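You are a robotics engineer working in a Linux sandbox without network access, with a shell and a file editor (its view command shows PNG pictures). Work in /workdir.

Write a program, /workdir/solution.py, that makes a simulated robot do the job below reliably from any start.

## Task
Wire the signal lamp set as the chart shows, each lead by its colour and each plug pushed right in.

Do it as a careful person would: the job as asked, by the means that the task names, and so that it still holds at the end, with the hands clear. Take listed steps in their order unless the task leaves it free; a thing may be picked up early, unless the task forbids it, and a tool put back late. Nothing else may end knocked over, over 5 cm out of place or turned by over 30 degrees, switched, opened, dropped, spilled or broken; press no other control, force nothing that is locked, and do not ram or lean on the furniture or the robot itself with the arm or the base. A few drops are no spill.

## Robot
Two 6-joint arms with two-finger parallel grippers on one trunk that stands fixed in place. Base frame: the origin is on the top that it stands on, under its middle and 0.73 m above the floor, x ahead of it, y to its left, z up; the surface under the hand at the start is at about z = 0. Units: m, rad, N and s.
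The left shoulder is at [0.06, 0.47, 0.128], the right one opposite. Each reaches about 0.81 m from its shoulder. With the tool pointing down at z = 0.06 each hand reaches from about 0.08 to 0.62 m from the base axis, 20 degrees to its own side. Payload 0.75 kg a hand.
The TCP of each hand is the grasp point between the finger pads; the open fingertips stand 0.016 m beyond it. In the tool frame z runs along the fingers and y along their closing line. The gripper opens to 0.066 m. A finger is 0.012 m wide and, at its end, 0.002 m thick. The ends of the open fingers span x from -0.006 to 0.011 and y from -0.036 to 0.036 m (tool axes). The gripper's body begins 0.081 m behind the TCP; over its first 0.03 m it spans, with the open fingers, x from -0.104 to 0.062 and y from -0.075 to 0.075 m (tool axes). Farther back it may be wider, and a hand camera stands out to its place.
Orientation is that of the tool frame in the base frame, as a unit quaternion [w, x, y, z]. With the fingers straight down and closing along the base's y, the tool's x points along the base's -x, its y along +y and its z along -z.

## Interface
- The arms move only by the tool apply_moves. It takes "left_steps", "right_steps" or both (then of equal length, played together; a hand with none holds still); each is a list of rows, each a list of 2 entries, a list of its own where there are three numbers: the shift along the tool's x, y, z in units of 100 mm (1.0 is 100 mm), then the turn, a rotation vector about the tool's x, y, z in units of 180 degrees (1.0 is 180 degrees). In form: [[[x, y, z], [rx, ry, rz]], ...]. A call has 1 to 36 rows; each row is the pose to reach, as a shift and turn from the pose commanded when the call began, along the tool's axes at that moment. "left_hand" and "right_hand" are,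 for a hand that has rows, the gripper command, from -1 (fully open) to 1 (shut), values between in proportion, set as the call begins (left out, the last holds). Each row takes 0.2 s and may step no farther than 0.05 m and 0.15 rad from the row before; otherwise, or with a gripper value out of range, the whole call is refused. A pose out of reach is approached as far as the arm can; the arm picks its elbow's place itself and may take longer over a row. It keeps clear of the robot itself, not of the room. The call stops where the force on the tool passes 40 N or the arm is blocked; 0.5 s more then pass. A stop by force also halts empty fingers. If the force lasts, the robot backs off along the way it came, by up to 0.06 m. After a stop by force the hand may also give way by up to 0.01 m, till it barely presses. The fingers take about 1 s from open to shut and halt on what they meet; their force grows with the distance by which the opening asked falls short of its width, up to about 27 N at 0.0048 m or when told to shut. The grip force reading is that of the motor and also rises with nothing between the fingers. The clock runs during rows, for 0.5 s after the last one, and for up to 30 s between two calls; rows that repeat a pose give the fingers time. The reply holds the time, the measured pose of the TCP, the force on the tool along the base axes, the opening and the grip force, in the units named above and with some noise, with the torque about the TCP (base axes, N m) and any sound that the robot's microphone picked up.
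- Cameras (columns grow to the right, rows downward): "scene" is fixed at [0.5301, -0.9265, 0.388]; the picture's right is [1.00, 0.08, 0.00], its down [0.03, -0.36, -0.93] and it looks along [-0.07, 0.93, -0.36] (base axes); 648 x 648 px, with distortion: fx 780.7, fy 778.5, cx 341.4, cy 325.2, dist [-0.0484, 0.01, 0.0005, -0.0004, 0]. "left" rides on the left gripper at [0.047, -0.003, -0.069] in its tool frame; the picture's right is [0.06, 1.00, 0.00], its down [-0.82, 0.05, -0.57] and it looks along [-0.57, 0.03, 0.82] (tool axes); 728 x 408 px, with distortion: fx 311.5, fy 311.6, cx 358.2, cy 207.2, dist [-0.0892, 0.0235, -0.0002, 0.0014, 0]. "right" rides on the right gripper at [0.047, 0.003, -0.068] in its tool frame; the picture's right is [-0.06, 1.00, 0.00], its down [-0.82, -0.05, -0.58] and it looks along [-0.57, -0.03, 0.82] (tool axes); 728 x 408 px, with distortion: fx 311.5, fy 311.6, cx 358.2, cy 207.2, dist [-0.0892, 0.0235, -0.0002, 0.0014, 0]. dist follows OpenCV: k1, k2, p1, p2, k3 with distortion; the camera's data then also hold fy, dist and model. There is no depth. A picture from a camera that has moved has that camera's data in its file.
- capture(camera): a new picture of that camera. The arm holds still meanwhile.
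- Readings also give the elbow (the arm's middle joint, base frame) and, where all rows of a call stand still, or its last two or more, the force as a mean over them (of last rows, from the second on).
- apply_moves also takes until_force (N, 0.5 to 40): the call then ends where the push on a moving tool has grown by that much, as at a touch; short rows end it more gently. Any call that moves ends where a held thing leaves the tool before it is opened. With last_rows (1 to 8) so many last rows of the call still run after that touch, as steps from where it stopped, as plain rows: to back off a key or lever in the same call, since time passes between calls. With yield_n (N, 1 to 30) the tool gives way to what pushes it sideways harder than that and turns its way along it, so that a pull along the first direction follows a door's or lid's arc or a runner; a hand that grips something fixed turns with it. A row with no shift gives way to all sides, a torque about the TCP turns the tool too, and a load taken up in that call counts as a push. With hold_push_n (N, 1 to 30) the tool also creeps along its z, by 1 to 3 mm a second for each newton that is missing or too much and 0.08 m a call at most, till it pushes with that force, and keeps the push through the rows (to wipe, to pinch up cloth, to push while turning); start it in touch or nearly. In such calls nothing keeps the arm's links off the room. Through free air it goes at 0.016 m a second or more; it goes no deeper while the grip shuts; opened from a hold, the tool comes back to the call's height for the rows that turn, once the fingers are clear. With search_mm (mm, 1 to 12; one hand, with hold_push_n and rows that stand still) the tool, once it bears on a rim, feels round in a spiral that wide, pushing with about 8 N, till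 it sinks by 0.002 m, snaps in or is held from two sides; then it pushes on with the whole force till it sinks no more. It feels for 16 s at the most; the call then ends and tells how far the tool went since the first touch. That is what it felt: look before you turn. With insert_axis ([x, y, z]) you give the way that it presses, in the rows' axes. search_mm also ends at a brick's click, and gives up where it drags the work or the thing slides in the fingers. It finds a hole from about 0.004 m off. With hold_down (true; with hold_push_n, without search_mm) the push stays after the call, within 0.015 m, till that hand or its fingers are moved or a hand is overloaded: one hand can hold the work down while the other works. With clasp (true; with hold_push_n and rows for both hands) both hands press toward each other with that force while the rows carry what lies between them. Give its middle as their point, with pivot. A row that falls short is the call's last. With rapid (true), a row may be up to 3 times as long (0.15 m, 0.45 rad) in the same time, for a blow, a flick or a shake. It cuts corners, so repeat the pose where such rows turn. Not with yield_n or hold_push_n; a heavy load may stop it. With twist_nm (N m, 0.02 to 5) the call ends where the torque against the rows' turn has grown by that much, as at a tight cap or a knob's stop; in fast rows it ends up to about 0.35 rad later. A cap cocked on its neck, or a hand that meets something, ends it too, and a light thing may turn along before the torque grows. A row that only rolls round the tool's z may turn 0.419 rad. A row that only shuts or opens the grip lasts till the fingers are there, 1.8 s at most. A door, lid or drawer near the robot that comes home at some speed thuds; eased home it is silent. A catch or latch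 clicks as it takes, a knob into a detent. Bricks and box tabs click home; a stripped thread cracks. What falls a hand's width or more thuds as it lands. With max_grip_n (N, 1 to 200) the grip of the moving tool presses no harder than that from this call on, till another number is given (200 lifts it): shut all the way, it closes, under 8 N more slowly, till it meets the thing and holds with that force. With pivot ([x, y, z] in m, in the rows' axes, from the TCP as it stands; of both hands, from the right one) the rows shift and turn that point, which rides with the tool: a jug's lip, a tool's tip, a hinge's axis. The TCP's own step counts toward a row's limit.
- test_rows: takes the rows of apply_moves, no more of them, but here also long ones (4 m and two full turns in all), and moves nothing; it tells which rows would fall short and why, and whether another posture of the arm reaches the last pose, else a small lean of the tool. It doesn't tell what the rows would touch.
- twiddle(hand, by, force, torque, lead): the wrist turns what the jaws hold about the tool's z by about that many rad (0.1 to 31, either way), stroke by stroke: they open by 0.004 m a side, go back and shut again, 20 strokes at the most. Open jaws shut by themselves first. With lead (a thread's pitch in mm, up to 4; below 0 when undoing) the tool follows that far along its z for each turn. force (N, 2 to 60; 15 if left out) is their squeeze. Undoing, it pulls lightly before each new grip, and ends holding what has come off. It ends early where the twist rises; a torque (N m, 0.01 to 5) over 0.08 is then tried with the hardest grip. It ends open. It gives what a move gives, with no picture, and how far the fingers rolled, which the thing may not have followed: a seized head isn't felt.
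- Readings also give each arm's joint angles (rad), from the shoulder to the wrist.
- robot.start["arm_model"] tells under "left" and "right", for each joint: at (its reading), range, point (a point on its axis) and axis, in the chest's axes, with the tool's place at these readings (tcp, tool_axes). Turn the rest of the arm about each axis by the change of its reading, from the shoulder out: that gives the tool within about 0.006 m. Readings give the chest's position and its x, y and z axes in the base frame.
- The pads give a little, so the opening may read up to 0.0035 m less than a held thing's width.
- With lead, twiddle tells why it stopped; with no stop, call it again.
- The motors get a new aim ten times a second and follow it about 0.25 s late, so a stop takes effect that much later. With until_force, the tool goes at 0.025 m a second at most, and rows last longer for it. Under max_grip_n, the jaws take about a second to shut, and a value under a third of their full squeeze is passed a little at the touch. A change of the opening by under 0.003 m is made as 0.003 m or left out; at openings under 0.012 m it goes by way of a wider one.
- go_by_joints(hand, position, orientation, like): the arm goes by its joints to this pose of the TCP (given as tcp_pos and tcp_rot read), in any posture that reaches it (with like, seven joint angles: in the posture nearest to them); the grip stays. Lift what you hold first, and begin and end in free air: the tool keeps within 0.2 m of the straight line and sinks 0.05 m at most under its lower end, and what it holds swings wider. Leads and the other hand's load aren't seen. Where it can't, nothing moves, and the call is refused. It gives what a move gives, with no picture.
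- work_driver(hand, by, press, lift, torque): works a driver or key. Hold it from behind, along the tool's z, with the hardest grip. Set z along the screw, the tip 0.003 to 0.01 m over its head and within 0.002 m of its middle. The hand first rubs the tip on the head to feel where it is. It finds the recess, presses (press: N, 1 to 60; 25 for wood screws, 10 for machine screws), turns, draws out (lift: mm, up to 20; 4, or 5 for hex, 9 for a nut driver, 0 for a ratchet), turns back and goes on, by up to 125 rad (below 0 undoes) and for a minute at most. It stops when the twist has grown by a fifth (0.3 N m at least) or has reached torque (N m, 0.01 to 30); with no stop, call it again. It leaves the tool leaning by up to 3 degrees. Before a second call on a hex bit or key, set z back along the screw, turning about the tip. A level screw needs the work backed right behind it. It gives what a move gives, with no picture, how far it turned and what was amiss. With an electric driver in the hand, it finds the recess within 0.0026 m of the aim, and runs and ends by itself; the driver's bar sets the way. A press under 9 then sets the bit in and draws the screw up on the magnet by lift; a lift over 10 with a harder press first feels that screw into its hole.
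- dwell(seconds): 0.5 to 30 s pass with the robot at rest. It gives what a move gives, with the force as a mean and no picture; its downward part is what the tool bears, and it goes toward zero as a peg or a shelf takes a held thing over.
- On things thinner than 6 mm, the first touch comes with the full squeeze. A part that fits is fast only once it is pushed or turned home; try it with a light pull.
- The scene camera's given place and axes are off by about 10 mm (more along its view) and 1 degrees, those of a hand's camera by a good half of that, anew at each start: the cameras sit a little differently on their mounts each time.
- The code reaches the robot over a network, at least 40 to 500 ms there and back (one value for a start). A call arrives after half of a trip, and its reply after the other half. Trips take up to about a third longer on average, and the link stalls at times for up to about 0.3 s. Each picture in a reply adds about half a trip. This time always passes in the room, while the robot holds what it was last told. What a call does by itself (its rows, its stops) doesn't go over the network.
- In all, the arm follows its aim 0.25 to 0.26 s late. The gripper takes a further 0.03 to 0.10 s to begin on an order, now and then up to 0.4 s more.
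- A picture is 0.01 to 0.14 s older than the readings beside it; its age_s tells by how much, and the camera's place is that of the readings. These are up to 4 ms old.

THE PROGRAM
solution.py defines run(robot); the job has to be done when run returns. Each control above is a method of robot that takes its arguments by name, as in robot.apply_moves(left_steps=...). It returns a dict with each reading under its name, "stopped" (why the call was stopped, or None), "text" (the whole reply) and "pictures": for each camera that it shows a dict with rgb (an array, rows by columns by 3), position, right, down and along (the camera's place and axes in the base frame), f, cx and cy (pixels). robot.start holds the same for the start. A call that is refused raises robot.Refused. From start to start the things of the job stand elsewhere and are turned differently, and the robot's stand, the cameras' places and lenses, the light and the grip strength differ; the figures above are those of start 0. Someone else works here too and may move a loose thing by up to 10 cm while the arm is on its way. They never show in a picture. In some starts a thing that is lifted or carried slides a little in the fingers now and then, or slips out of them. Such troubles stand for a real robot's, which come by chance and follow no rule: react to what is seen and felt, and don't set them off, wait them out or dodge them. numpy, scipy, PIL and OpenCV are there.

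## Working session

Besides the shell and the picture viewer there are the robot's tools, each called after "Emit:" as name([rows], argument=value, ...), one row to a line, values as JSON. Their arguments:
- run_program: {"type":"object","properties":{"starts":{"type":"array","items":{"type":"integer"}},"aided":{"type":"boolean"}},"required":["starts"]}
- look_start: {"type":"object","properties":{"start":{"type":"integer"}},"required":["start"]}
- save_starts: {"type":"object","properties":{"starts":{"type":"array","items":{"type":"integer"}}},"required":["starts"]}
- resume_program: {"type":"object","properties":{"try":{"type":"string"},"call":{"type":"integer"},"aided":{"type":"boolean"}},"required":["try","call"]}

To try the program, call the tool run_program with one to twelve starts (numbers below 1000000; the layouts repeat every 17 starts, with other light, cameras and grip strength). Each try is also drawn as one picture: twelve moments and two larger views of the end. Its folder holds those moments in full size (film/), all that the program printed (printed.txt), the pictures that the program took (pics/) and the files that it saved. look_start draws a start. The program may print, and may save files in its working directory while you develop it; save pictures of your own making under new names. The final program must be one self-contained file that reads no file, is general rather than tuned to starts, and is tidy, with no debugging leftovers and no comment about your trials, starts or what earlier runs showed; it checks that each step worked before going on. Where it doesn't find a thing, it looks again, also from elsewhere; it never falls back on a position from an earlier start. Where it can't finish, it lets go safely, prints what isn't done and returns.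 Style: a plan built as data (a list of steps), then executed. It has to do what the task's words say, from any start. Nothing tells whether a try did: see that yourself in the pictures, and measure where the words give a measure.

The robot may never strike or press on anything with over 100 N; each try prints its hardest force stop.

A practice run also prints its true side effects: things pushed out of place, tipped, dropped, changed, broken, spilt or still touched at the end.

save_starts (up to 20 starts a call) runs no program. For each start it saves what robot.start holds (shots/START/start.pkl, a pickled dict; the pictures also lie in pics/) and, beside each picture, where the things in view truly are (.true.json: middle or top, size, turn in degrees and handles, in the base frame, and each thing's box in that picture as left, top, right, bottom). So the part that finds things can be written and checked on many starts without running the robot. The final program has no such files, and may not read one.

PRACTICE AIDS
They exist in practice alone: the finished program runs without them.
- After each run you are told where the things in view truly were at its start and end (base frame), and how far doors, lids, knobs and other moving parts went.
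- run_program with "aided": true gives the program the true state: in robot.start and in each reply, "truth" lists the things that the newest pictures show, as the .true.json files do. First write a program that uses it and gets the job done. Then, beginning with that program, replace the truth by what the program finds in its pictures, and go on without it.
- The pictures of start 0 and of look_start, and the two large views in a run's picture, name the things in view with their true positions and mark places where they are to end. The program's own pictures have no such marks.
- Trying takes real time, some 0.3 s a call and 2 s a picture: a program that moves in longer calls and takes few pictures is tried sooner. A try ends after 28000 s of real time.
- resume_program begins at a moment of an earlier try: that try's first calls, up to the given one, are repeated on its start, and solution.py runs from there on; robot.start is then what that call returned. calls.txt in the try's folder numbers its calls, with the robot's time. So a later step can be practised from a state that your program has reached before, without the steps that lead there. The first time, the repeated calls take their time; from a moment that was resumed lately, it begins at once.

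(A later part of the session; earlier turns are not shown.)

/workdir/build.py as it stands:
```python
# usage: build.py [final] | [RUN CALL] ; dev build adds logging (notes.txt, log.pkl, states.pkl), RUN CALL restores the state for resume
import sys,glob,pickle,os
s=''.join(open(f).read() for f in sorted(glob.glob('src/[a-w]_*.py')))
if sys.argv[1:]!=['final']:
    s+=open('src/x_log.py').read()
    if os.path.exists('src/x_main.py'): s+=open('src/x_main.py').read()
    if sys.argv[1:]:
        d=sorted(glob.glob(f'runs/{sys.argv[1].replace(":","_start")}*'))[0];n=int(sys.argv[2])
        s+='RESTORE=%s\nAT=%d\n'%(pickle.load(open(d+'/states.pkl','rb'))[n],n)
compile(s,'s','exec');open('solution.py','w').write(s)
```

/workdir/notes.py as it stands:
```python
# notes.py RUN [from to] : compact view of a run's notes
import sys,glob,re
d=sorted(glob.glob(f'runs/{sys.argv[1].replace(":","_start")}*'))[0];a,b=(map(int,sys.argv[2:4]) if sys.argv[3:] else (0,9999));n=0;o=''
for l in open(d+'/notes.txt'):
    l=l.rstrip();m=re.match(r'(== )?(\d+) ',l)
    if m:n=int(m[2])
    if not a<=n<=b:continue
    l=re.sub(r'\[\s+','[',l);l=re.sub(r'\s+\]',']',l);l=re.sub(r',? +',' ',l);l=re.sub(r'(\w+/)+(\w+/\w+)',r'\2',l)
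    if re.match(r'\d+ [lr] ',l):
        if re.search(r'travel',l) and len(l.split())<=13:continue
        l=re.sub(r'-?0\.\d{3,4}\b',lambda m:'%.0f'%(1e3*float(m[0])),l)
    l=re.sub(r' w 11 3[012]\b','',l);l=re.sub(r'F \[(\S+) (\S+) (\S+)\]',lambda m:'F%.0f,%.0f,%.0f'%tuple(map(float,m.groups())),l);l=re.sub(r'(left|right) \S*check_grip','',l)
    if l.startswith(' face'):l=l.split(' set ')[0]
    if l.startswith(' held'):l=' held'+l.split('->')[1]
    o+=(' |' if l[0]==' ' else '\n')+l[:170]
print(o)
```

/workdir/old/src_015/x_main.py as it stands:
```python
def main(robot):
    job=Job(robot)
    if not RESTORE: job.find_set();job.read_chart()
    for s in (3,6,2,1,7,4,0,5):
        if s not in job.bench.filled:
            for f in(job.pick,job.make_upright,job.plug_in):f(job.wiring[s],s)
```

```bash
cd /workdir && cat src/c_plug.py src/e_bench.py src/x_log.py src/x_main.py
```

```text
# --------------------------------------------------------- seeing the plugs

PIN, BODY_END, PLUG_END = 0.017, 0.045, 0.057       # along the plug, from the pin's tip
BODY_MIDDLE = (PIN + BODY_END) / 2
BODY_RADIUS, CORD_RADIUS = 0.006, 0.002
# The eight-sided body, the sleeve, the pin and the cord's start, as rings: place and radius.
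PLUG_PARTS = ([(PIN, 0.0054), (0.018, 0.0065), (BODY_END, 0.0065), (0.048, 0.0043)],
              [(0.048, 0.0035), (PLUG_END, 0.0027)],
              [(0.0, 0.0005), (0.0018, 0.002), (PIN, 0.002)],
              [(PLUG_END, 0.0024), (0.065, 0.003)])


class Plug:
    """A plug's pose: the middle of its body and the way its pin points."""

    def __init__(self, middle, axis, score=0.0):
        self.middle, self.axis, self.score = np.asarray(middle, float), unit(axis), score

    def at(self, from_tip):
        return self.middle + (BODY_MIDDLE - from_tip) * self.axis

    def moved(self, frame):
        return Plug(carry(frame, self.middle), frame[:3, :3] @ self.axis, self.score)

    def from_tip(self, point):
        return BODY_MIDDLE - (point - self.middle) @ self.axis

    def frame(self, across):
        x = unit(np.cross(across, self.axis))
        return pose(self.middle, np.column_stack([x, np.cross(self.axis, x), self.axis]))

    @property
    def angle(self):
        """Of a plug in tool axes: the degrees from the fingers' line to the pin, toward the camera."""
        return np.degrees(np.arctan2(self.axis[0], self.axis[2]))

    @property
    def depth(self):
        """Of a plug in tool axes: how far its axis lies from the pads' middle, toward the camera."""
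        return (self.middle - PAD) @ np.cross([0, 1, 0], self.axis)


def gripped(from_tip, angle, deeper=0.0):
    """A plug in tool axes, held so far from its tip and at that angle to the fingers."""
    axis = turn([0, np.radians(angle), 0]) @ UP
    return Plug(PAD + (from_tip - BODY_MIDDLE) * axis + deeper * np.cross([0, 1, 0], axis), axis)


def holding(plug, across, held):
    """The tool pose that holds a plug in this way, the fingers closing along a given line."""
    return plug.frame(across) @ inverse(held.frame([0, 1, 0]))


def likeness(rgb, colour):
    """How much each pixel looks like a lead of this colour, from 0 to 1."""
    r, g, b = np.moveaxis(rgb, -1, 0)
    if colour == "red":
        return ramp((r - g - np.abs(g - b)) / (r + g + 20), 0.08, 0.25)
    if colour == "blue":
        return ramp((b - r) / (b + r + 20), 0.18, 0.34)
    if colour == "yellow":
        return ramp((g - b - 0.9 * np.abs(r - g)) / (g + b + 20), 0.2, 0.36)
    return ramp(-np.maximum(np.maximum(r, g), b), -105, -75)


TINTS = {"red": (0.8, -1.2, 0), "blue": (-1, 0, 1), "yellow": (0, 0.6, -1.2), "black": (-0.4, -0.4, -0.2)}


def plug_probes():
    """Places in and round a plug's picture: from the tip, sideways, and the part each belongs to."""
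    parts = [grid(np.linspace(PIN + 0.002, BODY_END - 0.001, 8), [-0.0046, -0.002, 0.002, 0.0046]),
             grid(np.linspace(0.049, 0.061, 4), [0.0]),
             grid(np.linspace(PIN + 0.002, BODY_END, 6), [-0.0082, 0.0082]),
             grid([0.006, 0.011], [-0.004, 0.0, 0.004]),
             grid([0.051, 0.055], [-0.0058, 0.0058])]
    return np.vstack(parts), np.repeat(np.arange(len(parts)), [len(part) for part in parts])


PLUG_PROBES = plug_probes()


def match_plugs(view, like, middles, axes):
    """For each candidate pose of a plug, how well a likeness picture bears it out (1 at best)."""
    places, part = PLUG_PROBES
    members = np.eye(5)[part]
    image = np.dstack([like * view.clear, view.clear])
    scores = []
    for i in range(0, len(middles), 4000):
        middle, axis = middles[i:i + 4000, None], axes[i:i + 4000, None]
        side = unit(np.cross(middle - view.frame[:3, 3], axis))
        points = middle + (BODY_MIDDLE - places[:, :1]) * axis + places[:, 1:] * side
        value, weight = np.moveaxis(sample(image, view.project(points)), -1, 0)
        means = (value + (1 - weight) * np.where(part < 2, 0.4, 0.15)) @ members / members.sum(axis=0)
        scores.append(means @ [0.75, 0.25, -0.6, -0.4, -0.3])
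    return np.concatenate(scores)


def silhouette(view, frame):
    """Points on a plug's outline in its own frame, points a little farther round, and which are the pin's."""
    angles = np.radians(np.arange(22.5, 360, 45))
    hulls = []
    for rings in PLUG_PARTS:
        corners = np.array([[r * np.cos(a), r * np.sin(a), BODY_MIDDLE - at] for at, r in rings for a in angles])
        pixels = view.project(carry(frame, corners)).astype(np.float32)
        order = cv2.convexHull(pixels, returnPoints=False).ravel()
        hulls.append((corners[order], pixels[order]))
    rows = []
    for part, (corners, pixels) in enumerate(hulls[:3]):
        others = [hull[1] for hull in hulls if hull[1] is not pixels]
        for i in range(len(corners)):
            step, seen_step = corners[i] - corners[i - 1], pixels[i] - pixels[i - 1]
            count = int(np.sqrt(np.linalg.norm(seen_step)) + 0.3) * (np.linalg.norm(seen_step) > 2)
            for share in (np.arange(count) + 0.5) / max(count, 1):
                pixel = (pixels[i - 1] + share * seen_step).tolist()
                if all(cv2.pointPolygonTest(other, pixel, True) < -1 for other in others):
                    rows.append((corners[i - 1] + share * step, corners[i], part == 2))
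    return map(np.array, zip(*rows))


def fit_plug(view, colour, frame, spread, reaches=(5, 3, 2, 2)):
    """Fits a plug to the picture's edges, from a guess of its frame that is good to the spread."""
    soft = blur(view.rgb, 0.7)
    change = np.zeros(6)
    for some in (reaches[:2], reaches[2:]):
        points, onward, on_pin = silhouette(view, frame @ nudge(change))

        def outline(change):
            placed = frame @ nudge(change)
            pixels = view.project(carry(placed, points))
            return pixels, sideways(pixels, view.project(carry(placed, onward)))

        def field(probes):
            rgb = sample(soft, probes)
            mirrored = np.linalg.norm(rgb - rgb[:, -1:], axis=2)
            return np.where(on_pin[:, None], 0.6 * mirrored, rgb @ TINTS[colour])

        change, seen, fits = fit_outline(field, view.clear, outline, np.zeros(6), spread, some, 12, change)
    plug = Plug([0, 0, 0], UP, np.sum(seen & fits) / max(np.sum(seen), 12)).moved(frame @ nudge(change))
    plug.dbg = (outline(change), seen, fits, change)
    return plug


def ridges(view, like, height, radii):
    """Level poses, in all headings, along the middle of what is alike and about so thick."""
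    thickness = cv2.distanceTransform((like * view.clear > 0.5).astype(np.uint8), cv2.DIST_L2, 5)
    pixels = np.argwhere((thickness > 1.3) & (thickness > 0.85 * ndimage.maximum_filter(thickness, 7)))[:, ::-1]
    places = view.at_height(pixels, height) if len(pixels) else np.zeros((0, 3))
    radius = thickness[pixels[:, 1], pixels[:, 0]] * carry(inverse(view.frame), places)[:, 2] / view.focal[0]
    places = np.unique(np.round(places[(radius > radii[0]) & (radius < radii[1])] / 0.002), axis=0) * 0.002
    ways = np.array([turn(angle * UP)[0] for angle in np.radians(np.arange(0, 360, 10))])
    return np.repeat(places, len(ways), axis=0), np.tile(ways, (len(places), 1))


def find_cords(view, colour, height):
    """Short straight pieces of a cord of a colour, as if they lay at a height."""
    like = likeness(blur(view.rgb, 0.6), colour) * view.clear
    middles, axes = ridges(view, like, height, (0.0008, 0.0036))
    probes = grid(span(0.016, 0.004), [-0.006, 0, 0.006])
    points = middles[:, None] + probes[:, :1] * axes[:, None] + probes[:, 1:] * np.cross(UP, axes)[:, None]
    scores = sample(like, view.project(points)) @ np.tile([-1, 1, -1], 9) / 9 if len(points) else np.zeros(1)
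    found = []
    while scores.max() > 0.7:
        found.append(Plug(middles[scores.argmax()], axes[scores.argmax()], scores.max()))
        scores[np.linalg.norm(middles - found[-1].middle, axis=1) < 0.02] = -1
    return found


def find_plugs(view, colour, height, least=0.55):
    """The plugs of a colour that lie about level at a height."""
    like = likeness(blur(view.rgb, 0.8), colour)
    middles, axes = ridges(view, like, height, (0.0038, 0.011))
    if not len(middles):
        return []
    scores = match_plugs(view, like, middles, axes)
    found = []
    while len(found) < 4 and scores.max() > least:
        middle, axis, score = middles[scores.argmax()], axes[scores.argmax()], scores.max()
        scores[np.linalg.norm(middles - middle, axis=1) < 0.011] = -1
        scores[(np.linalg.norm(np.cross(middles - middle, axis), axis=1) < 0.008)
               & (np.abs((middles - middle) @ axis) < 0.025)] = -1
        plug = fit_plug(view, colour, Plug(middle, axis).frame(UP), [0.004, 0.002, 0.004, 0.05, 0.15, 0.1])
        plug.score = min(score, plug.score + 0.2)
        if plug.score > least:
            found.append(plug)
    return found


def find_held(view, colour, expected):
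    """The plug between the fingers, seen in tool axes; it may have slid or turned since it was."""
    def surprise(plug):
        return (4 * abs(plug.from_tip(PAD) - expected.from_tip(PAD)) + 0.003 * abs(plug.angle - expected.angle)
                + 10 * abs(plug.depth - expected.depth))

    first = expected.frame([0, 1, 0])
    slips = grid(span(0.0045, 0.0015), span(0.016, 0.001), span(0.72, 0.06))
    frames = np.array([nudge([*(first[:3, :3] @ [x, 0, z]), 0, angle, 0], PAD) @ first for x, z, angle in slips])
    points, onward, on_pin = silhouette(view, first)
    pixels, farther = (view.project(each @ frames[:, :3, :3].transpose(0, 2, 1) + frames[:, None, :3, 3])
                       for each in (points, onward))
    image = np.dstack([blur(view.rgb, 1.0), view.clear])
    inner, outer = (sample(image, pixels + away * sideways(pixels, farther)) for away in (-2.5, 2.5))
    steps, shown = (inner - outer)[..., :3], inner[..., 3] * outer[..., 3]
    contrast = np.where(on_pin, 0.6 * np.linalg.norm(steps, axis=2), steps @ TINTS[colour])
    scores = np.mean(shown * ramp(contrast, 5, 40) + 0.5 * (1 - shown), axis=1) - np.abs(slips) @ [5, 2, 0.1]
    guesses = [first]
    for _ in range(6):
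        guesses.append(frames[scores.argmax()])
        scores[np.abs(pixels - pixels[scores.argmax()]).max(axis=(1, 2)) < 5] = -9
    fits = [fit_plug(view, colour, guess, [0.003, 0.001, 0.003, 0.02, 0.07, 0.1], (4, 3, 2, 2)) for guess in guesses]
    best = max(fits, key=lambda plug: plug.score - surprise(plug))
    unmoved = fit_plug(view, colour, first, [1e-4, 2e-4, 1e-4, 0.005, 0.002, 0.1], (3, 2, 2))
    return best if best.score > max(0.5, min(expected.score - 0.05, unmoved.score + 0.12)) else expected


def stands(view, colour, socket):
    """Whether a plug of a colour stands in a socket."""
    middles = socket + grid(span(0.006, 0.002), span(0.006, 0.002), np.arange(BODY_MIDDLE - PIN, BODY_MIDDLE, 0.002))
    scores = match_plugs(view, likeness(blur(view.rgb, 0.8), colour), middles, np.tile(-UP, (len(middles), 1)))
    return scores.max() > 0.45


def hide_plug(view, plug):
    """Marks the pixels that a plug's body covers."""
    points = carry(plug.frame([0.6, 0.64, 0.48]), grid([-0.007, 0.007], [-0.007, 0.007], [-0.026, 0.015]))
    if carry(inverse(view.frame), points)[:, 2].min() > 0.02:
        cv2.fillConvexPoly(view.clear, cv2.convexHull(np.round(view.project(points)).astype(np.int32)), 0)


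# ------------------------------------------------------- what is known so far

def gripper_hull(width):
    """Points on the gripper's outside (tool axes), the fingertips first."""
    half = width / 2
    corners = np.array([[-0.0016, half + 0.001, 0.016], [0.0084, half + 0.001, 0.016],
                        [-0.006, half + 0.007, 0.004], [0.011, half + 0.007, 0.004],
                        [-0.011, half + 0.014, -0.01], [0.014, half + 0.014, -0.01],
                        [-0.018, half + 0.024, -0.03], [0.018, half + 0.024, -0.03],
                        [-0.022, half + 0.036, -0.055], [0.022, half + 0.036, -0.055],
                        *grid([-0.035, 0.0, 0.035], [0.0, 0.025, 0.05, 0.075], [-0.081, -0.11]),
                        *grid([0.04, 0.062], [0.0, 0.02], [-0.066, -0.095]),
                        *grid([-0.07, -0.104], [0.0, 0.022], [-0.094, -0.12]),
                        *grid([-0.035, 0.035], [0.035], [-0.15, -0.2, -0.23])])
    return np.stack([corners, corners * [1, -1, 1]], axis=1).reshape(-1, 3)


# Lamp, battery, buzzer and key, and the set's base: middle (x, y), half size (x, y) and top.
BLOCKS = np.array([[-0.035, -0.147, 0.025, 0.025, 0.089], [-0.035, -0.049, 0.025, 0.04, 0.078],
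                   [-0.035, 0.049, 0.027, 0.027, 0.07], [-0.035, 0.147, 0.035, 0.045, 0.078],
                   [0.0, 0.0, *SET_HALF, SET_Z]])


class Bench:
    """Where the set and the chart stand and how the arms' readings are off, kept up by each look."""

    def __init__(self, hands):
        self.hands = hands
        self.state = np.zeros(15)       # the set's x, y and turn; each arm's joint offsets
        self.doubt = np.diag(np.r_[0.3, 0.3, 0.5, np.tile(np.radians([0.6, 0.6, 0.8, 2, 2, 2]), 2)] ** 2)
        self.set = self.chart = None
        self.filled = {}                # socket: colour

    def socket(self, index):
        return carry(self.set, SOCKETS[index])

    def seated(self, index, gap=-PIN):
        """A plug upright over a socket, its tip a gap above it."""
        return Plug(self.socket(index) + (BODY_MIDDLE + gap) * UP, -UP)

    def loosen(self, by):
        """Allows for the set having slid by about so much."""
        self.doubt[:3, :3] += np.diag(np.array([by, by, 5 * by]) ** 2)

    def learn(self, hand, view, sighting):
        """A Kalman update from the set as one hand's camera saw it."""
        own = 3 + 6 * self.hands.index(hand) + np.arange(6)
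        seen = hand.mount @ inverse(view.frame) @ sighting.frame
        pivot = carry(inverse(sighting.frame), sighting.pivot)

        def error(state):
            off = inverse(nudge([*state[:2], 0, 0, 0, state[2]])) @ hand.shifted(hand.read, state[own]) @ seen
            return np.r_[carry(off, pivot) - pivot, turn_of(off)]

        if self.set is None:
            self.state[:3] = *sighting.frame[:2, 3], np.radians(heading_of(sighting.frame[:3, 0]))
        now = error(self.state)
        slopes = np.column_stack([error(self.state + step) - now for step in np.eye(15) * 1e-5]) / 1e-5
        self.doubt[own, own] += np.radians([0.04, 0.06, 0.08, 0.1, 0.15, 0.1]) ** 2
        away = np.linalg.norm(sighting.pivot - view.frame[:3, 3])
        noise = np.diag(np.repeat([0.003 * away, 0.008 + 0.3 / sighting.hits], 3) ** 2)
        if now @ np.linalg.solve(slopes @ self.doubt @ slopes.T + noise, now) > 40:
            self.loosen(np.linalg.norm(now[:2]) + abs(now[5]) / 5)
        gain = self.doubt @ slopes.T @ np.linalg.inv(slopes @ self.doubt @ slopes.T + noise)
        self.state -= gain @ now
        self.doubt -= gain @ slopes @ self.doubt
        self.set = nudge([*self.state[:2], 0, 0, 0, self.state[2]])
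        for arm, offsets in zip(self.hands, self.state[3:].reshape(2, 6)):
            arm.offsets = offsets.copy()
        view.frame = hand.tool @ hand.mount

    def observe(self, hand, view, widely=False):
        """Looks for the set in a hand's view and learns from it. Tells whether it was there."""
        for index in self.filled:
            hide_plug(view, self.seated(index))
        if hand.held:
            hide_plug(view, hand.held.moved(hand.tool))
        if widely:
            frames = slid(pose([0.43, 0, 0]), span(0.16, 0.01), span(0.25, 0.0125), span(0.49, 0.07))
            sighting = find_face(view, SET_FACE, frames, tries=6)
            if sighting and sighting.hits < max(100, 3 * sighting.misses):
                sighting = None
        else:
            sighting = best_sighting([fit_face(view, SET_FACE, self.set, 0.004)])
            if not sighting or sighting.hits < 4 * sighting.misses:
                frames = slid(self.set, span(0.005, 0.005), span(0.005, 0.005), [0])
                around = slid(self.set, span(0.024, 0.006), span(0.024, 0.006), span(0.07, 0.035))
                sighting = best_sighting([fit_face(view, SET_FACE, frame, 0.006) for frame in frames]
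                                         + [sighting, find_face(view, SET_FACE, around)])
        if sighting:
            self.learn(hand, view, sighting)
        return sighting is not None

    def clearance(self, hand, tool, width, socket=None):
        """The least gap from a hand in this pose to the set, its plugs, the board and the chart."""
        hull = carry(tool, gripper_hull(width))
        points = carry(inverse(self.set), hull)
        plugs = [[*SOCKETS[index, :2], 0.006, 0.006, SET_Z + 0.045] for index in self.filled if index != socket]
        blocks = np.array([*BLOCKS, *plugs])
        beyond = np.dstack([np.abs(points[:, None, :2] - blocks[:, :2]) - blocks[:, 2:4],
                            points[:, None, 2] - blocks[:, 4]])
        gaps = [np.min(np.linalg.norm(np.maximum(beyond, 0), axis=2) + np.minimum(beyond.max(axis=2), 0)),
                points[12:, 2].min() - BOARD_Z]
        if self.chart is not None:
            elbow, wrist, _ = hand.linkage.links(hand.linkage.joints(tool))
            arm = np.vstack([np.linspace(hand.linkage.shoulder, elbow, 10), np.linspace(elbow, wrist, 10)])
            for part, thickness in ((hull, 0.01), (arm, 0.035)):
                on_sheet = carry(inverse(self.chart @ SHEET), part) + [SHEET_HALF[0], 0, 0]
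                beyond = np.maximum(np.abs(on_sheet) - [*SHEET_HALF, 0], 0)
                gaps.append(np.linalg.norm(beyond, axis=1).min() - thickness)
        return min(gaps)

    def strain(self, hand, tool, width, socket=None):
        """A cost for a pose that is near the arm's limits or near things; infinite if it can't be."""
        slack = hand.slack(tool)
        gap = self.clearance(hand, tool, width, socket) if slack > 0 else 0
        if gap <= 0:
            return np.inf
        elbow = np.degrees(hand.linkage.joints(tool)[2])
        return np.maximum([10 - slack, 16 - 1000 * gap, 40 - elbow], 0) ** 2 @ [0.15, 0.15, 0.07]


import pickle, inspect, time, traceback, copy
np.set_printoptions(precision=4,suppress=True,linewidth=200)
TROUBLES=[];MOST=3;LOG=[];MOVES=[];STATES={};NOTES=[];J=[None];COL=[None]
def say(*a): NOTES.append(' '.join(str(x) for x in a))
class Spy:
    def __init__(s,r,n=0): s.r=r;s.start=r.start;s.Refused=r.Refused;s.n=n;s.clock=0
    def capture(s,camera):
        J[0] and keep(J[0]);r=s.r.capture(camera=camera);s.n+=1;d=dict(r['pictures'][camera]);d['rgb']=cv2.imencode('.jpg',d['rgb'],[cv2.IMWRITE_JPEG_QUALITY,97,cv2.IMWRITE_JPEG_SAMPLING_FACTOR,cv2.IMWRITE_JPEG_SAMPLING_FACTOR_444])[1]
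        e=dict(cam=camera,pic=d,truth=r.get('truth'),tag=tag(),n=s.n)
        if J[0]:
            e.update(set=J[0].bench.set,filled=dict(J[0].bench.filled))
            for h in J[0].hands:
                if h.side==camera:e.update(read=h.read,tool=h.tool,width=h.width,mount=h.mount,given=h.given,held=h.held and (h.held.middle,h.held.axis))
        LOG.append(e);say(s.n,'PIC',len(LOG)-1,camera,e['tag']);return r
    def apply_moves(s,**k):
        J[0] and keep(J[0]);r=s.r.apply_moves(**k);s.n+=1;h='left' if 'left_steps' in k else 'right';s.clock=r['clock']
        MOVES.append(dict(n=s.n,side=h,tag=tag(),args=k,reply={a:b for a,b in r.items() if a.startswith(h) or a=='clock'}))
        ex=[l[:150] for l in r['text'].split('\n') if not l.startswith(('left_','right_','chest','clock','left joints','right joints','stops so far'))]
        say(s.n,h[0],tag(),len(k[h+'_steps']),r[h+'_tcp_pos'],'F',r[h+'_ft_force'],'w',r[h+'_grip_width'],round(r[h+'_gripper_force']),*ex);return r
def tag():
    f=inspect.currentframe().f_back.f_back;o=[]
    while f and f.f_code.co_name not in('main','run'):o.append(f.f_code.co_name);f=f.f_back
    return '/'.join(n for n in o[::-1] if n not in('play','follow','capture','look','w','move','execute','attempt','<genexpr>','trace'))
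def spy(cls,name,after):
    f=getattr(cls,name) if cls else globals()[name]
    def w(*a,**k):
        r=f(*a,**k);after(r,*a,**k);return r
    setattr(cls,name,w) if cls else globals().__setitem__(name,w)
TS=[None]
def truth_of(col,p):
    for e in LOG:
        for x in e['truth'] or []:
            if x['name']=='signal lamp set':TS[0]=pose([*x['centre'][:2],0],turn([0,0,np.radians(x['yaw']-90)]))
    T=[x for x in LOG[-1]['truth'] or [] if x['name']==col+' plug']
    if not T or TS[0] is None:return 'tilt %.0f'%angle_between(p.axis,-UP)
    p=p.moved(TS[0]@inverse(J[0].bench.set))
    x=min(T,key=lambda x:np.linalg.norm(x['centre']-p.at(.0285)))
    return 'err %s tilt %.0f/%s z%s'%(((p.at(.0285)-x['centre'])*1e3).round(1),angle_between(p.axis,-UP),x['tilt'],x['centre'][2])
_tr=Hand.trace
def trace(h,pt,pl,**k):
    q=h.linkage.joints(h.read);l=h.lead[:3]/FRICTION[:3];want=(pl[-1]-carry(h.tool,pt))@np.linalg.inv(h.linkage.levers(q,pt)[:3]);_tr(h,pt,pl,**k)
    say('   off',((carry(h.tool,pt)-pl[-1])*1e3).round(1))
Hand.trace=trace
spy(Hand,'shove',lambda r,h,pt,pl,f:say('   %dN'%f,((carry(h.tool,pt)-pl)*1e3).round(1)))
spy(Job,'choose_plug',lambda r,j,*a:say('   pick',r[0].side,r[2],'q',np.degrees(r[0].linkage.joints(r[3])).round(),'lean %.0f'%np.degrees(np.arcsin(r[3][2,1]))))
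def hs(p): return '%.1f@%.0f d%.1f s%.2f'%(p.from_tip(PAD)*1e3,p.angle,(p.middle-PAD)@np.cross([0,1,0],p.axis)*1e3,p.score)
spy(None,'find_held',lambda r,v,c,e:say('   held',hs(e),'->',hs(r)))
spy(Job,'check_grip',lambda r,j,h,c,*a,**k:h.held and say('   grip',r,truth_of(c,h.held.moved(h.tool)),'tip',(carry(inverse(j.bench.set)@h.tool,h.held.at(0))*1e3).round(1)))
spy(Job,'loose_plugs',lambda r,j,v,c,*a,**k:[say('   ',c,(1e3*carry(inverse(j.bench.set),p.middle)).round().astype(int),'h%.0f s%.2f'%(heading_of(p.axis),p.score)) for p in r if c==COL[0]])
_learn=Bench.learn
def learn(b,h,v,s):
    d=0 if b.set is None else ((s.pivot-carry(b.set@inverse(s.frame),s.pivot))*1e3).round(1)
    _learn(b,h,v,s);say('   face %d/%d'%(s.hits,s.misses),d,'set',b.state[:2],round(np.degrees(b.state[2]),1),np.degrees(h.offsets).round(1))
Bench.learn=learn
def keep(job):
    STATES[job.robot.n]=copy.deepcopy(dict(job={k:v for k,v in vars(job).items() if k not in('robot','hands','bench')},bench={k:v for k,v in vars(job.bench).items() if k!='hands'},hands=[{k:v for k,v in vars(h).items() if k not in('robot','linkage','model','text')} for h in job.hands]))
def plain(x):
    if isinstance(x,Plug):return 'Plug(%s,%s,%r)'%(x.middle.tolist(),x.axis.tolist(),float(x.score))
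    if isinstance(x,np.ndarray):return 'np.array(%s)'%x.tolist()
    if isinstance(x,np.generic):return repr(x.item())
    if isinstance(x,dict):return '{'+','.join(plain(k)+':'+plain(v) for k,v in x.items())+'}'
    if isinstance(x,(list,tuple)):return '['+','.join(map(plain,x))+']'
    return repr(x)
def step(name):
    f=getattr(Job,name)
    def w(j,*a):
        COL[0]=a and a[0];keep(j);say('==',j.robot.n,name,*a)
        try: return f(j,*a)
        except Trouble as t:
            say('!!',t);print(j.robot.n,end=' ');TROUBLES.append(t)
            if len(TROUBLES)>=MOST:raise RuntimeError(str(t))
            raise
    setattr(Job,name,w)
for n in('find_set','read_chart','pick','make_upright','plug_in','push_home'):step(n)
_init=Job.__init__
def init(j,r):
    _init(j,r);J[0]=j
    if RESTORE:
        vars(j).update(RESTORE['job']);vars(j.bench).update(RESTORE['bench'])
        for h,d in zip(j.hands,RESTORE['hands']):vars(h).update(d)
Job.__init__=init
RESTORE=None;AT=0;main=run
def run(robot):
    try: main(Spy(robot,AT))
    except Exception: print(traceback.format_exc()[-600 if len(TROUBLES)<MOST else -90:])
    finally:
        pickle.dump(LOG,open('log.pkl','wb'));pickle.dump(MOVES,open('moves.pkl','wb'));open('notes.txt','w').write('\n'.join(NOTES)+'\n');pickle.dump({k:plain(v) for k,v in STATES.items()},open('states.pkl','wb'))
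        print('home',J[0].home,'filled',len(J[0].bench.filled),'pics',len(LOG))
_ex=execute
def execute(job,step):
    if RESTORE and (step.arguments[1] in job.home if step.arguments else job.wiring or (step.actions==['find_set'] and job.bench.set is not None)):return True
    return _ex(job,step)
```

```bash
cd /workdir && python build.py && cat src/x_main.py && python -m pyflakes solution.py 2>/dev/null | head; nproc; free -g | head -2
```

```text
_ex=execute
def execute(job,step):
    if RESTORE and (step.arguments[1] in job.home if step.arguments else job.wiring or (step.actions==['find_set'] and job.bench.set is not None)):return True
    return _ex(job,step)
2
               total        used        free      shared  buff/cache   available
Mem:               3           0           3           0           0           3
```

Emit:
run_program(starts=[2,3,4,5,6,12], aided=true)

```text
start 2: the program ran to its end; ended at 520 s after 244 calls; force stops 0; side effects: sg black lead b is still touched; picture: runs/024_start2/film.png
truly, at the start (base frame, m): red lead middle [0.437, -0.153, 0.012]; red plug middle [0.554, -0.168, 0.015], turned 97.0 degrees; red plug middle [0.547, -0.113, 0.015], turned 96.0 degrees; yellow lead middle [0.384, 0.485, 0.012]; yellow plug middle [0.501, 0.47, 0.015], turned 97.0 degrees; yellow plug middle [0.495, 0.526, 0.015], turned 96.0 degrees; blue lead middle [0.473, -0.26, 0.012]; blue plug middle [0.591, -0.275, 0.015], turned 97.0 degrees; blue plug middle [0.585, -0.219, 0.015], turned 96.0 degrees; black lead middle [0.371, 0.373, 0.012]; black plug middle [0.489, 0.358, 0.015], turned 97.0 degrees; black plug middle [0.482, 0.413, 0.015], turned 96.0 degrees; signal lamp set middle [0.398, 0.109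, 0.049], turned 96.0 degrees; signal project board middle [0.482, 0.119, 0.005], turned 96.0 degrees; wiring chart middle [0.156, 0.149, 0.133], turned 92.0 degrees
truly, at the end (base frame, m): red lead middle [0.46, 0.137, 0.06]; red plug middle [0.45, 0.09, 0.049], turned 41.0 degrees; yellow lead middle [0.384, 0.485, 0.012]; yellow plug middle [0.501, 0.47, 0.015], turned 97.0 degrees; yellow plug middle [0.495, 0.526, 0.015], turned 96.0 degrees; blue lead middle [0.473, -0.26, 0.012]; blue plug middle [0.591, -0.275, 0.015], turned 97.0 degrees; blue plug middle [0.585, -0.219, 0.015], turned 96.0 degrees; black lead middle [0.483, 0.056, 0.083]; black plug middle [0.456, 0.042, 0.049], turned 155.0 degrees; black plug middle [0.569, -0.005, 0.103], turned 177.0 degrees; signal project board middle [0.482, 0.118, 0.005], turned 96.0 degrees; signal lamp set middle [0.398, 0.109, 0.049], turned 97.0 degrees; wiring chart middle [0.156, 0.149, 0.133], turned 92.0 degrees
213 Trying to put the black plug into LAMP OUT: the other hand missed the plug
228 Trying to put the black plug into LAMP OUT: the other hand missed the plug
244                   ^^^^^^^^^^^^^^^^^^^^^^^^^^
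RuntimeError: the other hand missed the plug

home {2, 3, 6} filled 3 pics 55

start 3: the program ran to its end; ended at 806 s after 440 calls; force stops 0; side effects: none; picture: runs/024_start3/film.png
truly, at the start (base frame, m): red lead middle [0.482, -0.221, 0.012]; red plug middle [0.6, -0.233, 0.015], turned 98.0 degrees; red plug middle [0.592, -0.177, 0.015], turned 98.0 degrees; yellow lead middle [0.411, 0.415, 0.012]; yellow plug middle [0.529, 0.404, 0.015], turned 98.0 degrees; yellow plug middle [0.521, 0.459, 0.015], turned 98.0 degrees; blue lead middle [0.522, -0.327, 0.012]; blue plug middle [0.64, -0.338, 0.015], turned 98.0 degrees; blue plug middle [0.632, -0.283, 0.015], turned 98.0 degrees; black lead middle [0.402, 0.303, 0.012]; black plug middle [0.52, 0.291, 0.015], turned 98.0 degrees; black plug middle [0.512, 0.346, 0.015], turned 98.0 degrees; wiring chart middle [0.17, 0.117, 0.133], turned 91.0 degrees; signal lamp set middle [0.436, 0.04, 0.049], turned 98.0 degrees; signal project board middle [0.52, 0.052, 0.005], turned 98.0 degrees
truly, at the end (base frame, m): red lead middle [0.478, 0.082, 0.065]; red plug middle [0.468, 0.169, 0.049], turned -121.0 degrees; red plug middle [0.489, 0.022, 0.049], turned -10.0 degrees; yellow lead middle [0.505, 0.129, 0.062]; yellow plug middle [0.482, 0.072, 0.049], turned -130.0 degrees; yellow plug middle [0.461, 0.216, 0.049], turned -3.0 degrees; blue lead middle [0.499, -0.01, 0.076]; blue plug middle [0.475, 0.119, 0.049], turned -55.0 degrees; blue plug middle [0.51, -0.122, 0.049], turned -21.0 degrees; black lead middle [0.485, 0.001, 0.087]; black plug middle [0.496, -0.025, 0.049], turned 168.0 degrees; black plug middle [0.503, -0.075, 0.049], turned -134.0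 degrees; wiring chart middle [0.17, 0.117, 0.133], turned 91.0 degrees; signal lamp set middle [0.436, 0.04, 0.049], turned 98.0 degrees; signal project board middle [0.52, 0.052, 0.005], turned 98.0 degrees
home {0, 1, 2, 3, 4, 5, 6, 7} filled 8 pics 94

start 4: the program ran to its end; ended at 900 s after 416 calls; force stops 0; side effects: none; picture: runs/024_start4/film.png
truly, at the start (base frame, m): red lead middle [0.428, -0.241, 0.012]; red plug middle [0.543, -0.269, 0.015], turned 90.0 degrees; red plug middle [0.543, -0.213, 0.015], turned 90.0 degrees; yellow lead middle [0.446, 0.399, 0.012]; yellow plug middle [0.561, 0.372, 0.015], turned 90.0 degrees; yellow plug middle [0.561, 0.427, 0.015], turned 90.0 degrees; blue lead middle [0.453, -0.351, 0.012]; blue plug middle [0.568, -0.378, 0.015], turned 90.0 degrees; blue plug middle [0.568, -0.323, 0.015], turned 90.0 degrees; black lead middle [0.421, 0.289, 0.012]; black plug middle [0.536, 0.261, 0.015], turned 90.0 degrees; black plug middle [0.536, 0.317, 0.015], turned 90.0 degrees; wiring chart middle [0.161, 0.072, 0.133], turned 88.0 degrees; signal lamp set middle [0.419, 0.024, 0.049], turned 90.0 degrees; signal project board middle [0.504, 0.024, 0.005], turned 90.0 degrees
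truly, at the end (base frame, m): red lead middle [0.466, 0.065, 0.063]; red plug middle [0.468, 0.147, 0.049], turned -179.0 degrees; red plug middle [0.468, -0.001, 0.049], turned -15.0 degrees; yellow lead middle [0.491, 0.105, 0.062]; yellow plug middle [0.468, 0.049, 0.049], turned -141.0 degrees; yellow plug middle [0.468, 0.195, 0.049], turned -78.0 degrees; blue lead middle [0.47, -0.029, 0.075]; blue plug middle [0.468, 0.098, 0.05], turned -70.0 degrees; blue plug middle [0.469, -0.147, 0.049], turned -29.0 degrees; black lead middle [0.41, -0.064, 0.122]; black plug middle [0.468, -0.049, 0.05], turned 167.0 degrees; black plug middle [0.468, -0.099, 0.049], turned 176.0 degrees; signal lamp set middle [0.418, 0.024, 0.049], turned 90.0 degrees; wiring chart middle [0.161, 0.072, 0.133], turned 88.0 degrees
265 Trying to put the yellow plug into KEY OUT: the plug sat badly in the fingers
home {0, 1, 2, 3, 4, 5, 6, 7} filled 8 pics 90

start 5: the program ran to its end; ended at 673 s after 325 calls; force stops 0; side effects: none; picture: runs/024_start5/film.png
truly, at the start (base frame, m): red lead middle [0.506, -0.294, 0.012]; red plug middle [0.624, -0.304, 0.015], turned 99.0 degrees; red plug middle [0.615, -0.249, 0.015], turned 98.0 degrees; yellow lead middle [0.431, 0.342, 0.012]; yellow plug middle [0.549, 0.332, 0.015], turned 99.0 degrees; yellow plug middle [0.54, 0.387, 0.015], turned 98.0 degrees; blue lead middle [0.547, -0.399, 0.012]; blue plug middle [0.665, -0.409, 0.015], turned 99.0 degrees; blue plug middle [0.656, -0.354, 0.015], turned 98.0 degrees; black lead middle [0.422, 0.23, 0.012]; black plug middle [0.54, 0.219, 0.015], turned 99.0 degrees; black plug middle [0.532, 0.274, 0.015], turned 98.0 degrees; wiring chart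 middle [0.211, -0.088, 0.133], turned 89.0 degrees; signal lamp set middle [0.458, -0.033, 0.049], turned 99.0 degrees; signal project board middle [0.542, -0.02, 0.005], turned 99.0 degrees
truly, at the end (base frame, m): red lead middle [0.494, 0.015, 0.065]; red plug middle [0.482, 0.103, 0.049], turned -115.0 degrees; red plug middle [0.507, -0.043, 0.05], turned -8.0 degrees; yellow lead middle [0.521, 0.085, 0.043]; yellow plug middle [0.499, 0.006, 0.051], turned -112.0 degrees; yellow plug middle [0.547, 0.273, 0.015], turned -10.0 degrees; blue lead middle [0.547, -0.399, 0.012]; blue plug middle [0.665, -0.409, 0.015], turned 99.0 degrees; blue plug middle [0.656, -0.354, 0.015], turned 98.0 degrees; black lead middle [0.467, -0.088, 0.117]; black plug middle [0.516, -0.091, 0.049], turned 175.0 degrees; black plug middle [0.524, -0.14, 0.049], turned -160.0 degrees; signal lamp set middle [0.454, -0.027, 0.049], turned 100.0 degrees; signal project board middle [0.542, -0.02, 0.005], turned 99.0 degrees; wiring chart middle [0.211, -0.088, 0.133], turned 89.0 degrees
176 Trying to put the black plug into LAMP OUT: the black plug is not where it was seen
303 Trying to put the yellow plug into BUZZER IN: the plug did not snap home
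325                       ^^^^^^^^^^^^^^^^^^^^^^^^^^
RuntimeError: the plug did not snap home

home {1, 2, 3, 6} filled 5 pics 70

start 6: the program ran to its end; ended at 950 s after 486 calls; force stops 0; side effects: none; picture: runs/024_start6/film.png
truly, at the start (base frame, m): red lead middle [0.419, -0.321, 0.012]; red plug middle [0.532, -0.357, 0.015], turned 86.0 degrees; red plug middle [0.536, -0.301, 0.015], turned 86.0 degrees; yellow lead middle [0.483, 0.316, 0.012]; yellow plug middle [0.596, 0.28, 0.015], turned 86.0 degrees; yellow plug middle [0.6, 0.336, 0.015], turned 86.0 degrees; blue lead middle [0.436, -0.432, 0.012]; blue plug middle [0.549, -0.468, 0.015], turned 86.0 degrees; blue plug middle [0.553, -0.412, 0.015], turned 86.0 degrees; black lead middle [0.451, 0.208, 0.012]; black plug middle [0.563, 0.172, 0.015], turned 86.0 degrees; black plug middle [0.567, 0.228, 0.015], turned 86.0 degrees; wiring chart middle [0.176, -0.018, 0.133], turned 90.0 degrees; signal lamp set middle [0.429, -0.056, 0.049], turned 86.0 degrees; signal project board middle [0.514, -0.062, 0.005], turned 86.0 degrees
truly, at the end (base frame, m): red lead middle [0.496, -0.005, 0.059]; red plug middle [0.487, 0.063, 0.049], turned 178.0 degrees; red plug middle [0.477, -0.084, 0.049], turned -22.0 degrees; yellow lead middle [0.522, 0.032, 0.053]; yellow plug middle [0.48, -0.034, 0.049], turned -143.0 degrees; yellow plug middle [0.49, 0.111, 0.049], turned -86.0 degrees; blue lead middle [0.479, -0.112, 0.076]; blue plug middle [0.483, 0.014, 0.049], turned -69.0 degrees; blue plug middle [0.467, -0.23, 0.049], turned -33.0 degrees; black lead middle [0.463, -0.096, 0.088]; black plug middle [0.473, -0.132, 0.049], turned 158.0 degrees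; black plug middle [0.47, -0.182, 0.049], turned 126.0 degrees; signal lamp set middle [0.429, -0.056, 0.049], turned 86.0 degrees; signal project board middle [0.514, -0.062, 0.005], turned 86.0 degrees
96 Trying to put the red plug into BATTERY +: the pin did not find the socket
350 Trying to put the yellow plug into KEY OUT: the plug sat badly in the fingers
home {0, 1, 2, 3, 4, 5, 6, 7} filled 8 pics 105

start 12: the program ran to its end; ended at 851 s after 421 calls; force stops 0; side effects: none; picture: runs/024_start12/film.png
truly, at the start (base frame, m): red lead middle [0.389, -0.29, 0.012]; red plug middle [0.499, -0.334, 0.015], turned 82.0 degrees; red plug middle [0.506, -0.279, 0.015], turned 82.0 degrees; yellow lead middle [0.497, 0.341, 0.012]; yellow plug middle [0.607, 0.297, 0.015], turned 82.0 degrees; yellow plug middle [0.615, 0.352, 0.015], turned 82.0 degrees; blue lead middle [0.398, -0.403, 0.012]; blue plug middle [0.508, -0.447, 0.015], turned 82.0 degrees; blue plug middle [0.516, -0.391, 0.015], turned 82.0 degrees; black lead middle [0.457, 0.235, 0.012]; black plug middle [0.567, 0.191, 0.015], turned 82.0 degrees; black plug middle [0.575, 0.247, 0.015], turned 82.0 degrees; wiring chart middle [0.188, 0.08, 0.133], turned 79.0 degrees; signal lamp set middle [0.417, -0.027, 0.049], turned 82.0 degrees; signal project board middle [0.501, -0.039, 0.005], turned 82.0 degrees
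truly, at the end (base frame, m): red lead middle [0.487, 0.004, 0.056]; red plug middle [0.483, 0.088, 0.049], turned 174.0 degrees; red plug middle [0.463, -0.058, 0.049], turned -23.0 degrees; yellow lead middle [0.426, 0.072, 0.096]; yellow plug middle [0.47, -0.009, 0.049], turned 105.0 degrees; yellow plug middle [0.49, 0.136, 0.049], turned 179.0 degrees; blue lead middle [0.468, -0.077, 0.07]; blue plug middle [0.476, 0.039, 0.05], turned -78.0 degrees; blue plug middle [0.443, -0.203, 0.049], turned -38.0 degrees; black lead middle [0.445, -0.07, 0.088]; black plug middle [0.456, -0.106, 0.049], turned 156.0 degrees; black plug middle [0.449, -0.155, 0.049], turned 100.0 degrees; wiring chart middle [0.188, 0.08, 0.133], turned 79.0 degrees; signal lamp set middle [0.417, -0.027, 0.049], turned 82.0 degrees; signal project board middle [0.501, -0.039, 0.005], turned 82.0 degrees
186 Trying to put the black plug into LAMP OUT: the other hand missed the plug
home {0, 1, 2, 3, 4, 5, 6, 7} filled 8 pics 90
```

```bash
cd /workdir && mkdir -p snap && cp -r src snap/src024; for s in 2 3 4 5 6 12; do echo "--- $s"; python notes.py 024:$s | grep -E '^(==|!!)' | awk '{printf "%s ", ($1=="==")? ($3=="pick"? "\n"$2":"$4$5 : $2":"substr($3,1,4)) : "["$0"]"}'; echo; done
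```

```text
--- 2
2:find 18:read 
19:red3 33:make 46:plug 70:push 
79:red6 92:make 105:plug 121:push 
129:black2 142:make 153:plug 169:push 
185:black1 202:make [!! the other hand missed the plug] 
218:black1 218:make [!! the other hand missed the plug] 
233:black1 233:make [!! the other hand missed the plug] 
--- 3
2:find 18:read 
25:red3 39:make 57:plug 82:push 
84:red6 97:make 109:plug 133:push 
135:black2 148:make 161:plug 178:push 
187:black1 204:make 217:plug 233:push 
235:yellow4 248:make 257:plug 289:push 
299:yellow7 312:make 321:plug 337:push 
347:blue0 360:make 369:plug 385:push 
393:blue5 405:make 416:plug 432:push 
--- 4
2:find 18:read 
22:red3 36:make 45:plug 61:push 
71:red6 83:make 94:plug 110:push 
121:black2 135:make 147:plug 162:push 
164:black1 176:make 187:plug 203:push 
205:yellow4 219:make 228:plug 245:push 
247:yellow7 260:make [!! the plug sat badly in the fingers] 
271:yellow7 286:make 296:plug 312:push 
321:blue0 334:make 343:plug 358:push 
360:blue5 372:make 383:plug 407:push 
--- 5
2:find 18:read 
19:red3 33:make 42:plug 63:push 
65:red6 77:make 90:plug 107:push 
118:black2 132:make 145:plug 162:push 
171:black1 [!! the black plug is not where it was seen] 
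183:black1 206:make 219:plug 242:push 
251:yellow4 265:make 274:plug 291:push [!! the plug did not snap home] 
308:yellow4 308:make 308:plug 308:push [!! the plug did not snap home] 
--- 6
2:find 18:read 
22:red3 35:make 53:plug [!! the pin did not find the socket] 
100:red3 100:make 100:plug 131:push 
141:red6 153:make 166:plug 182:push 
192:black2 206:make 219:plug 235:push 
237:black1 251:make 264:plug 281:push 
292:yellow4 305:make 314:plug 330:push 
332:yellow7 345:make [!! the plug sat badly in the fingers] 
355:yellow7 368:make 378:plug 394:push 
405:blue0 419:make 428:plug 443:push 
445:blue5 457:make 468:plug 484:push 
--- 12
2:find 18:read 
19:red3 32:make 50:plug 65:push 
67:red6 79:make 92:plug 107:push 
109:black2 123:make 135:plug 151:push 
160:black1 175:make [!! the other hand missed the plug] 
191:black1 191:make 202:plug 226:push 
234:yellow4 248:make 259:plug 275:push 
285:yellow7 298:make 307:plug 323:push 
333:blue0 346:make 355:plug 370:push 
372:blue5 384:make 396:plug 412:push 
```

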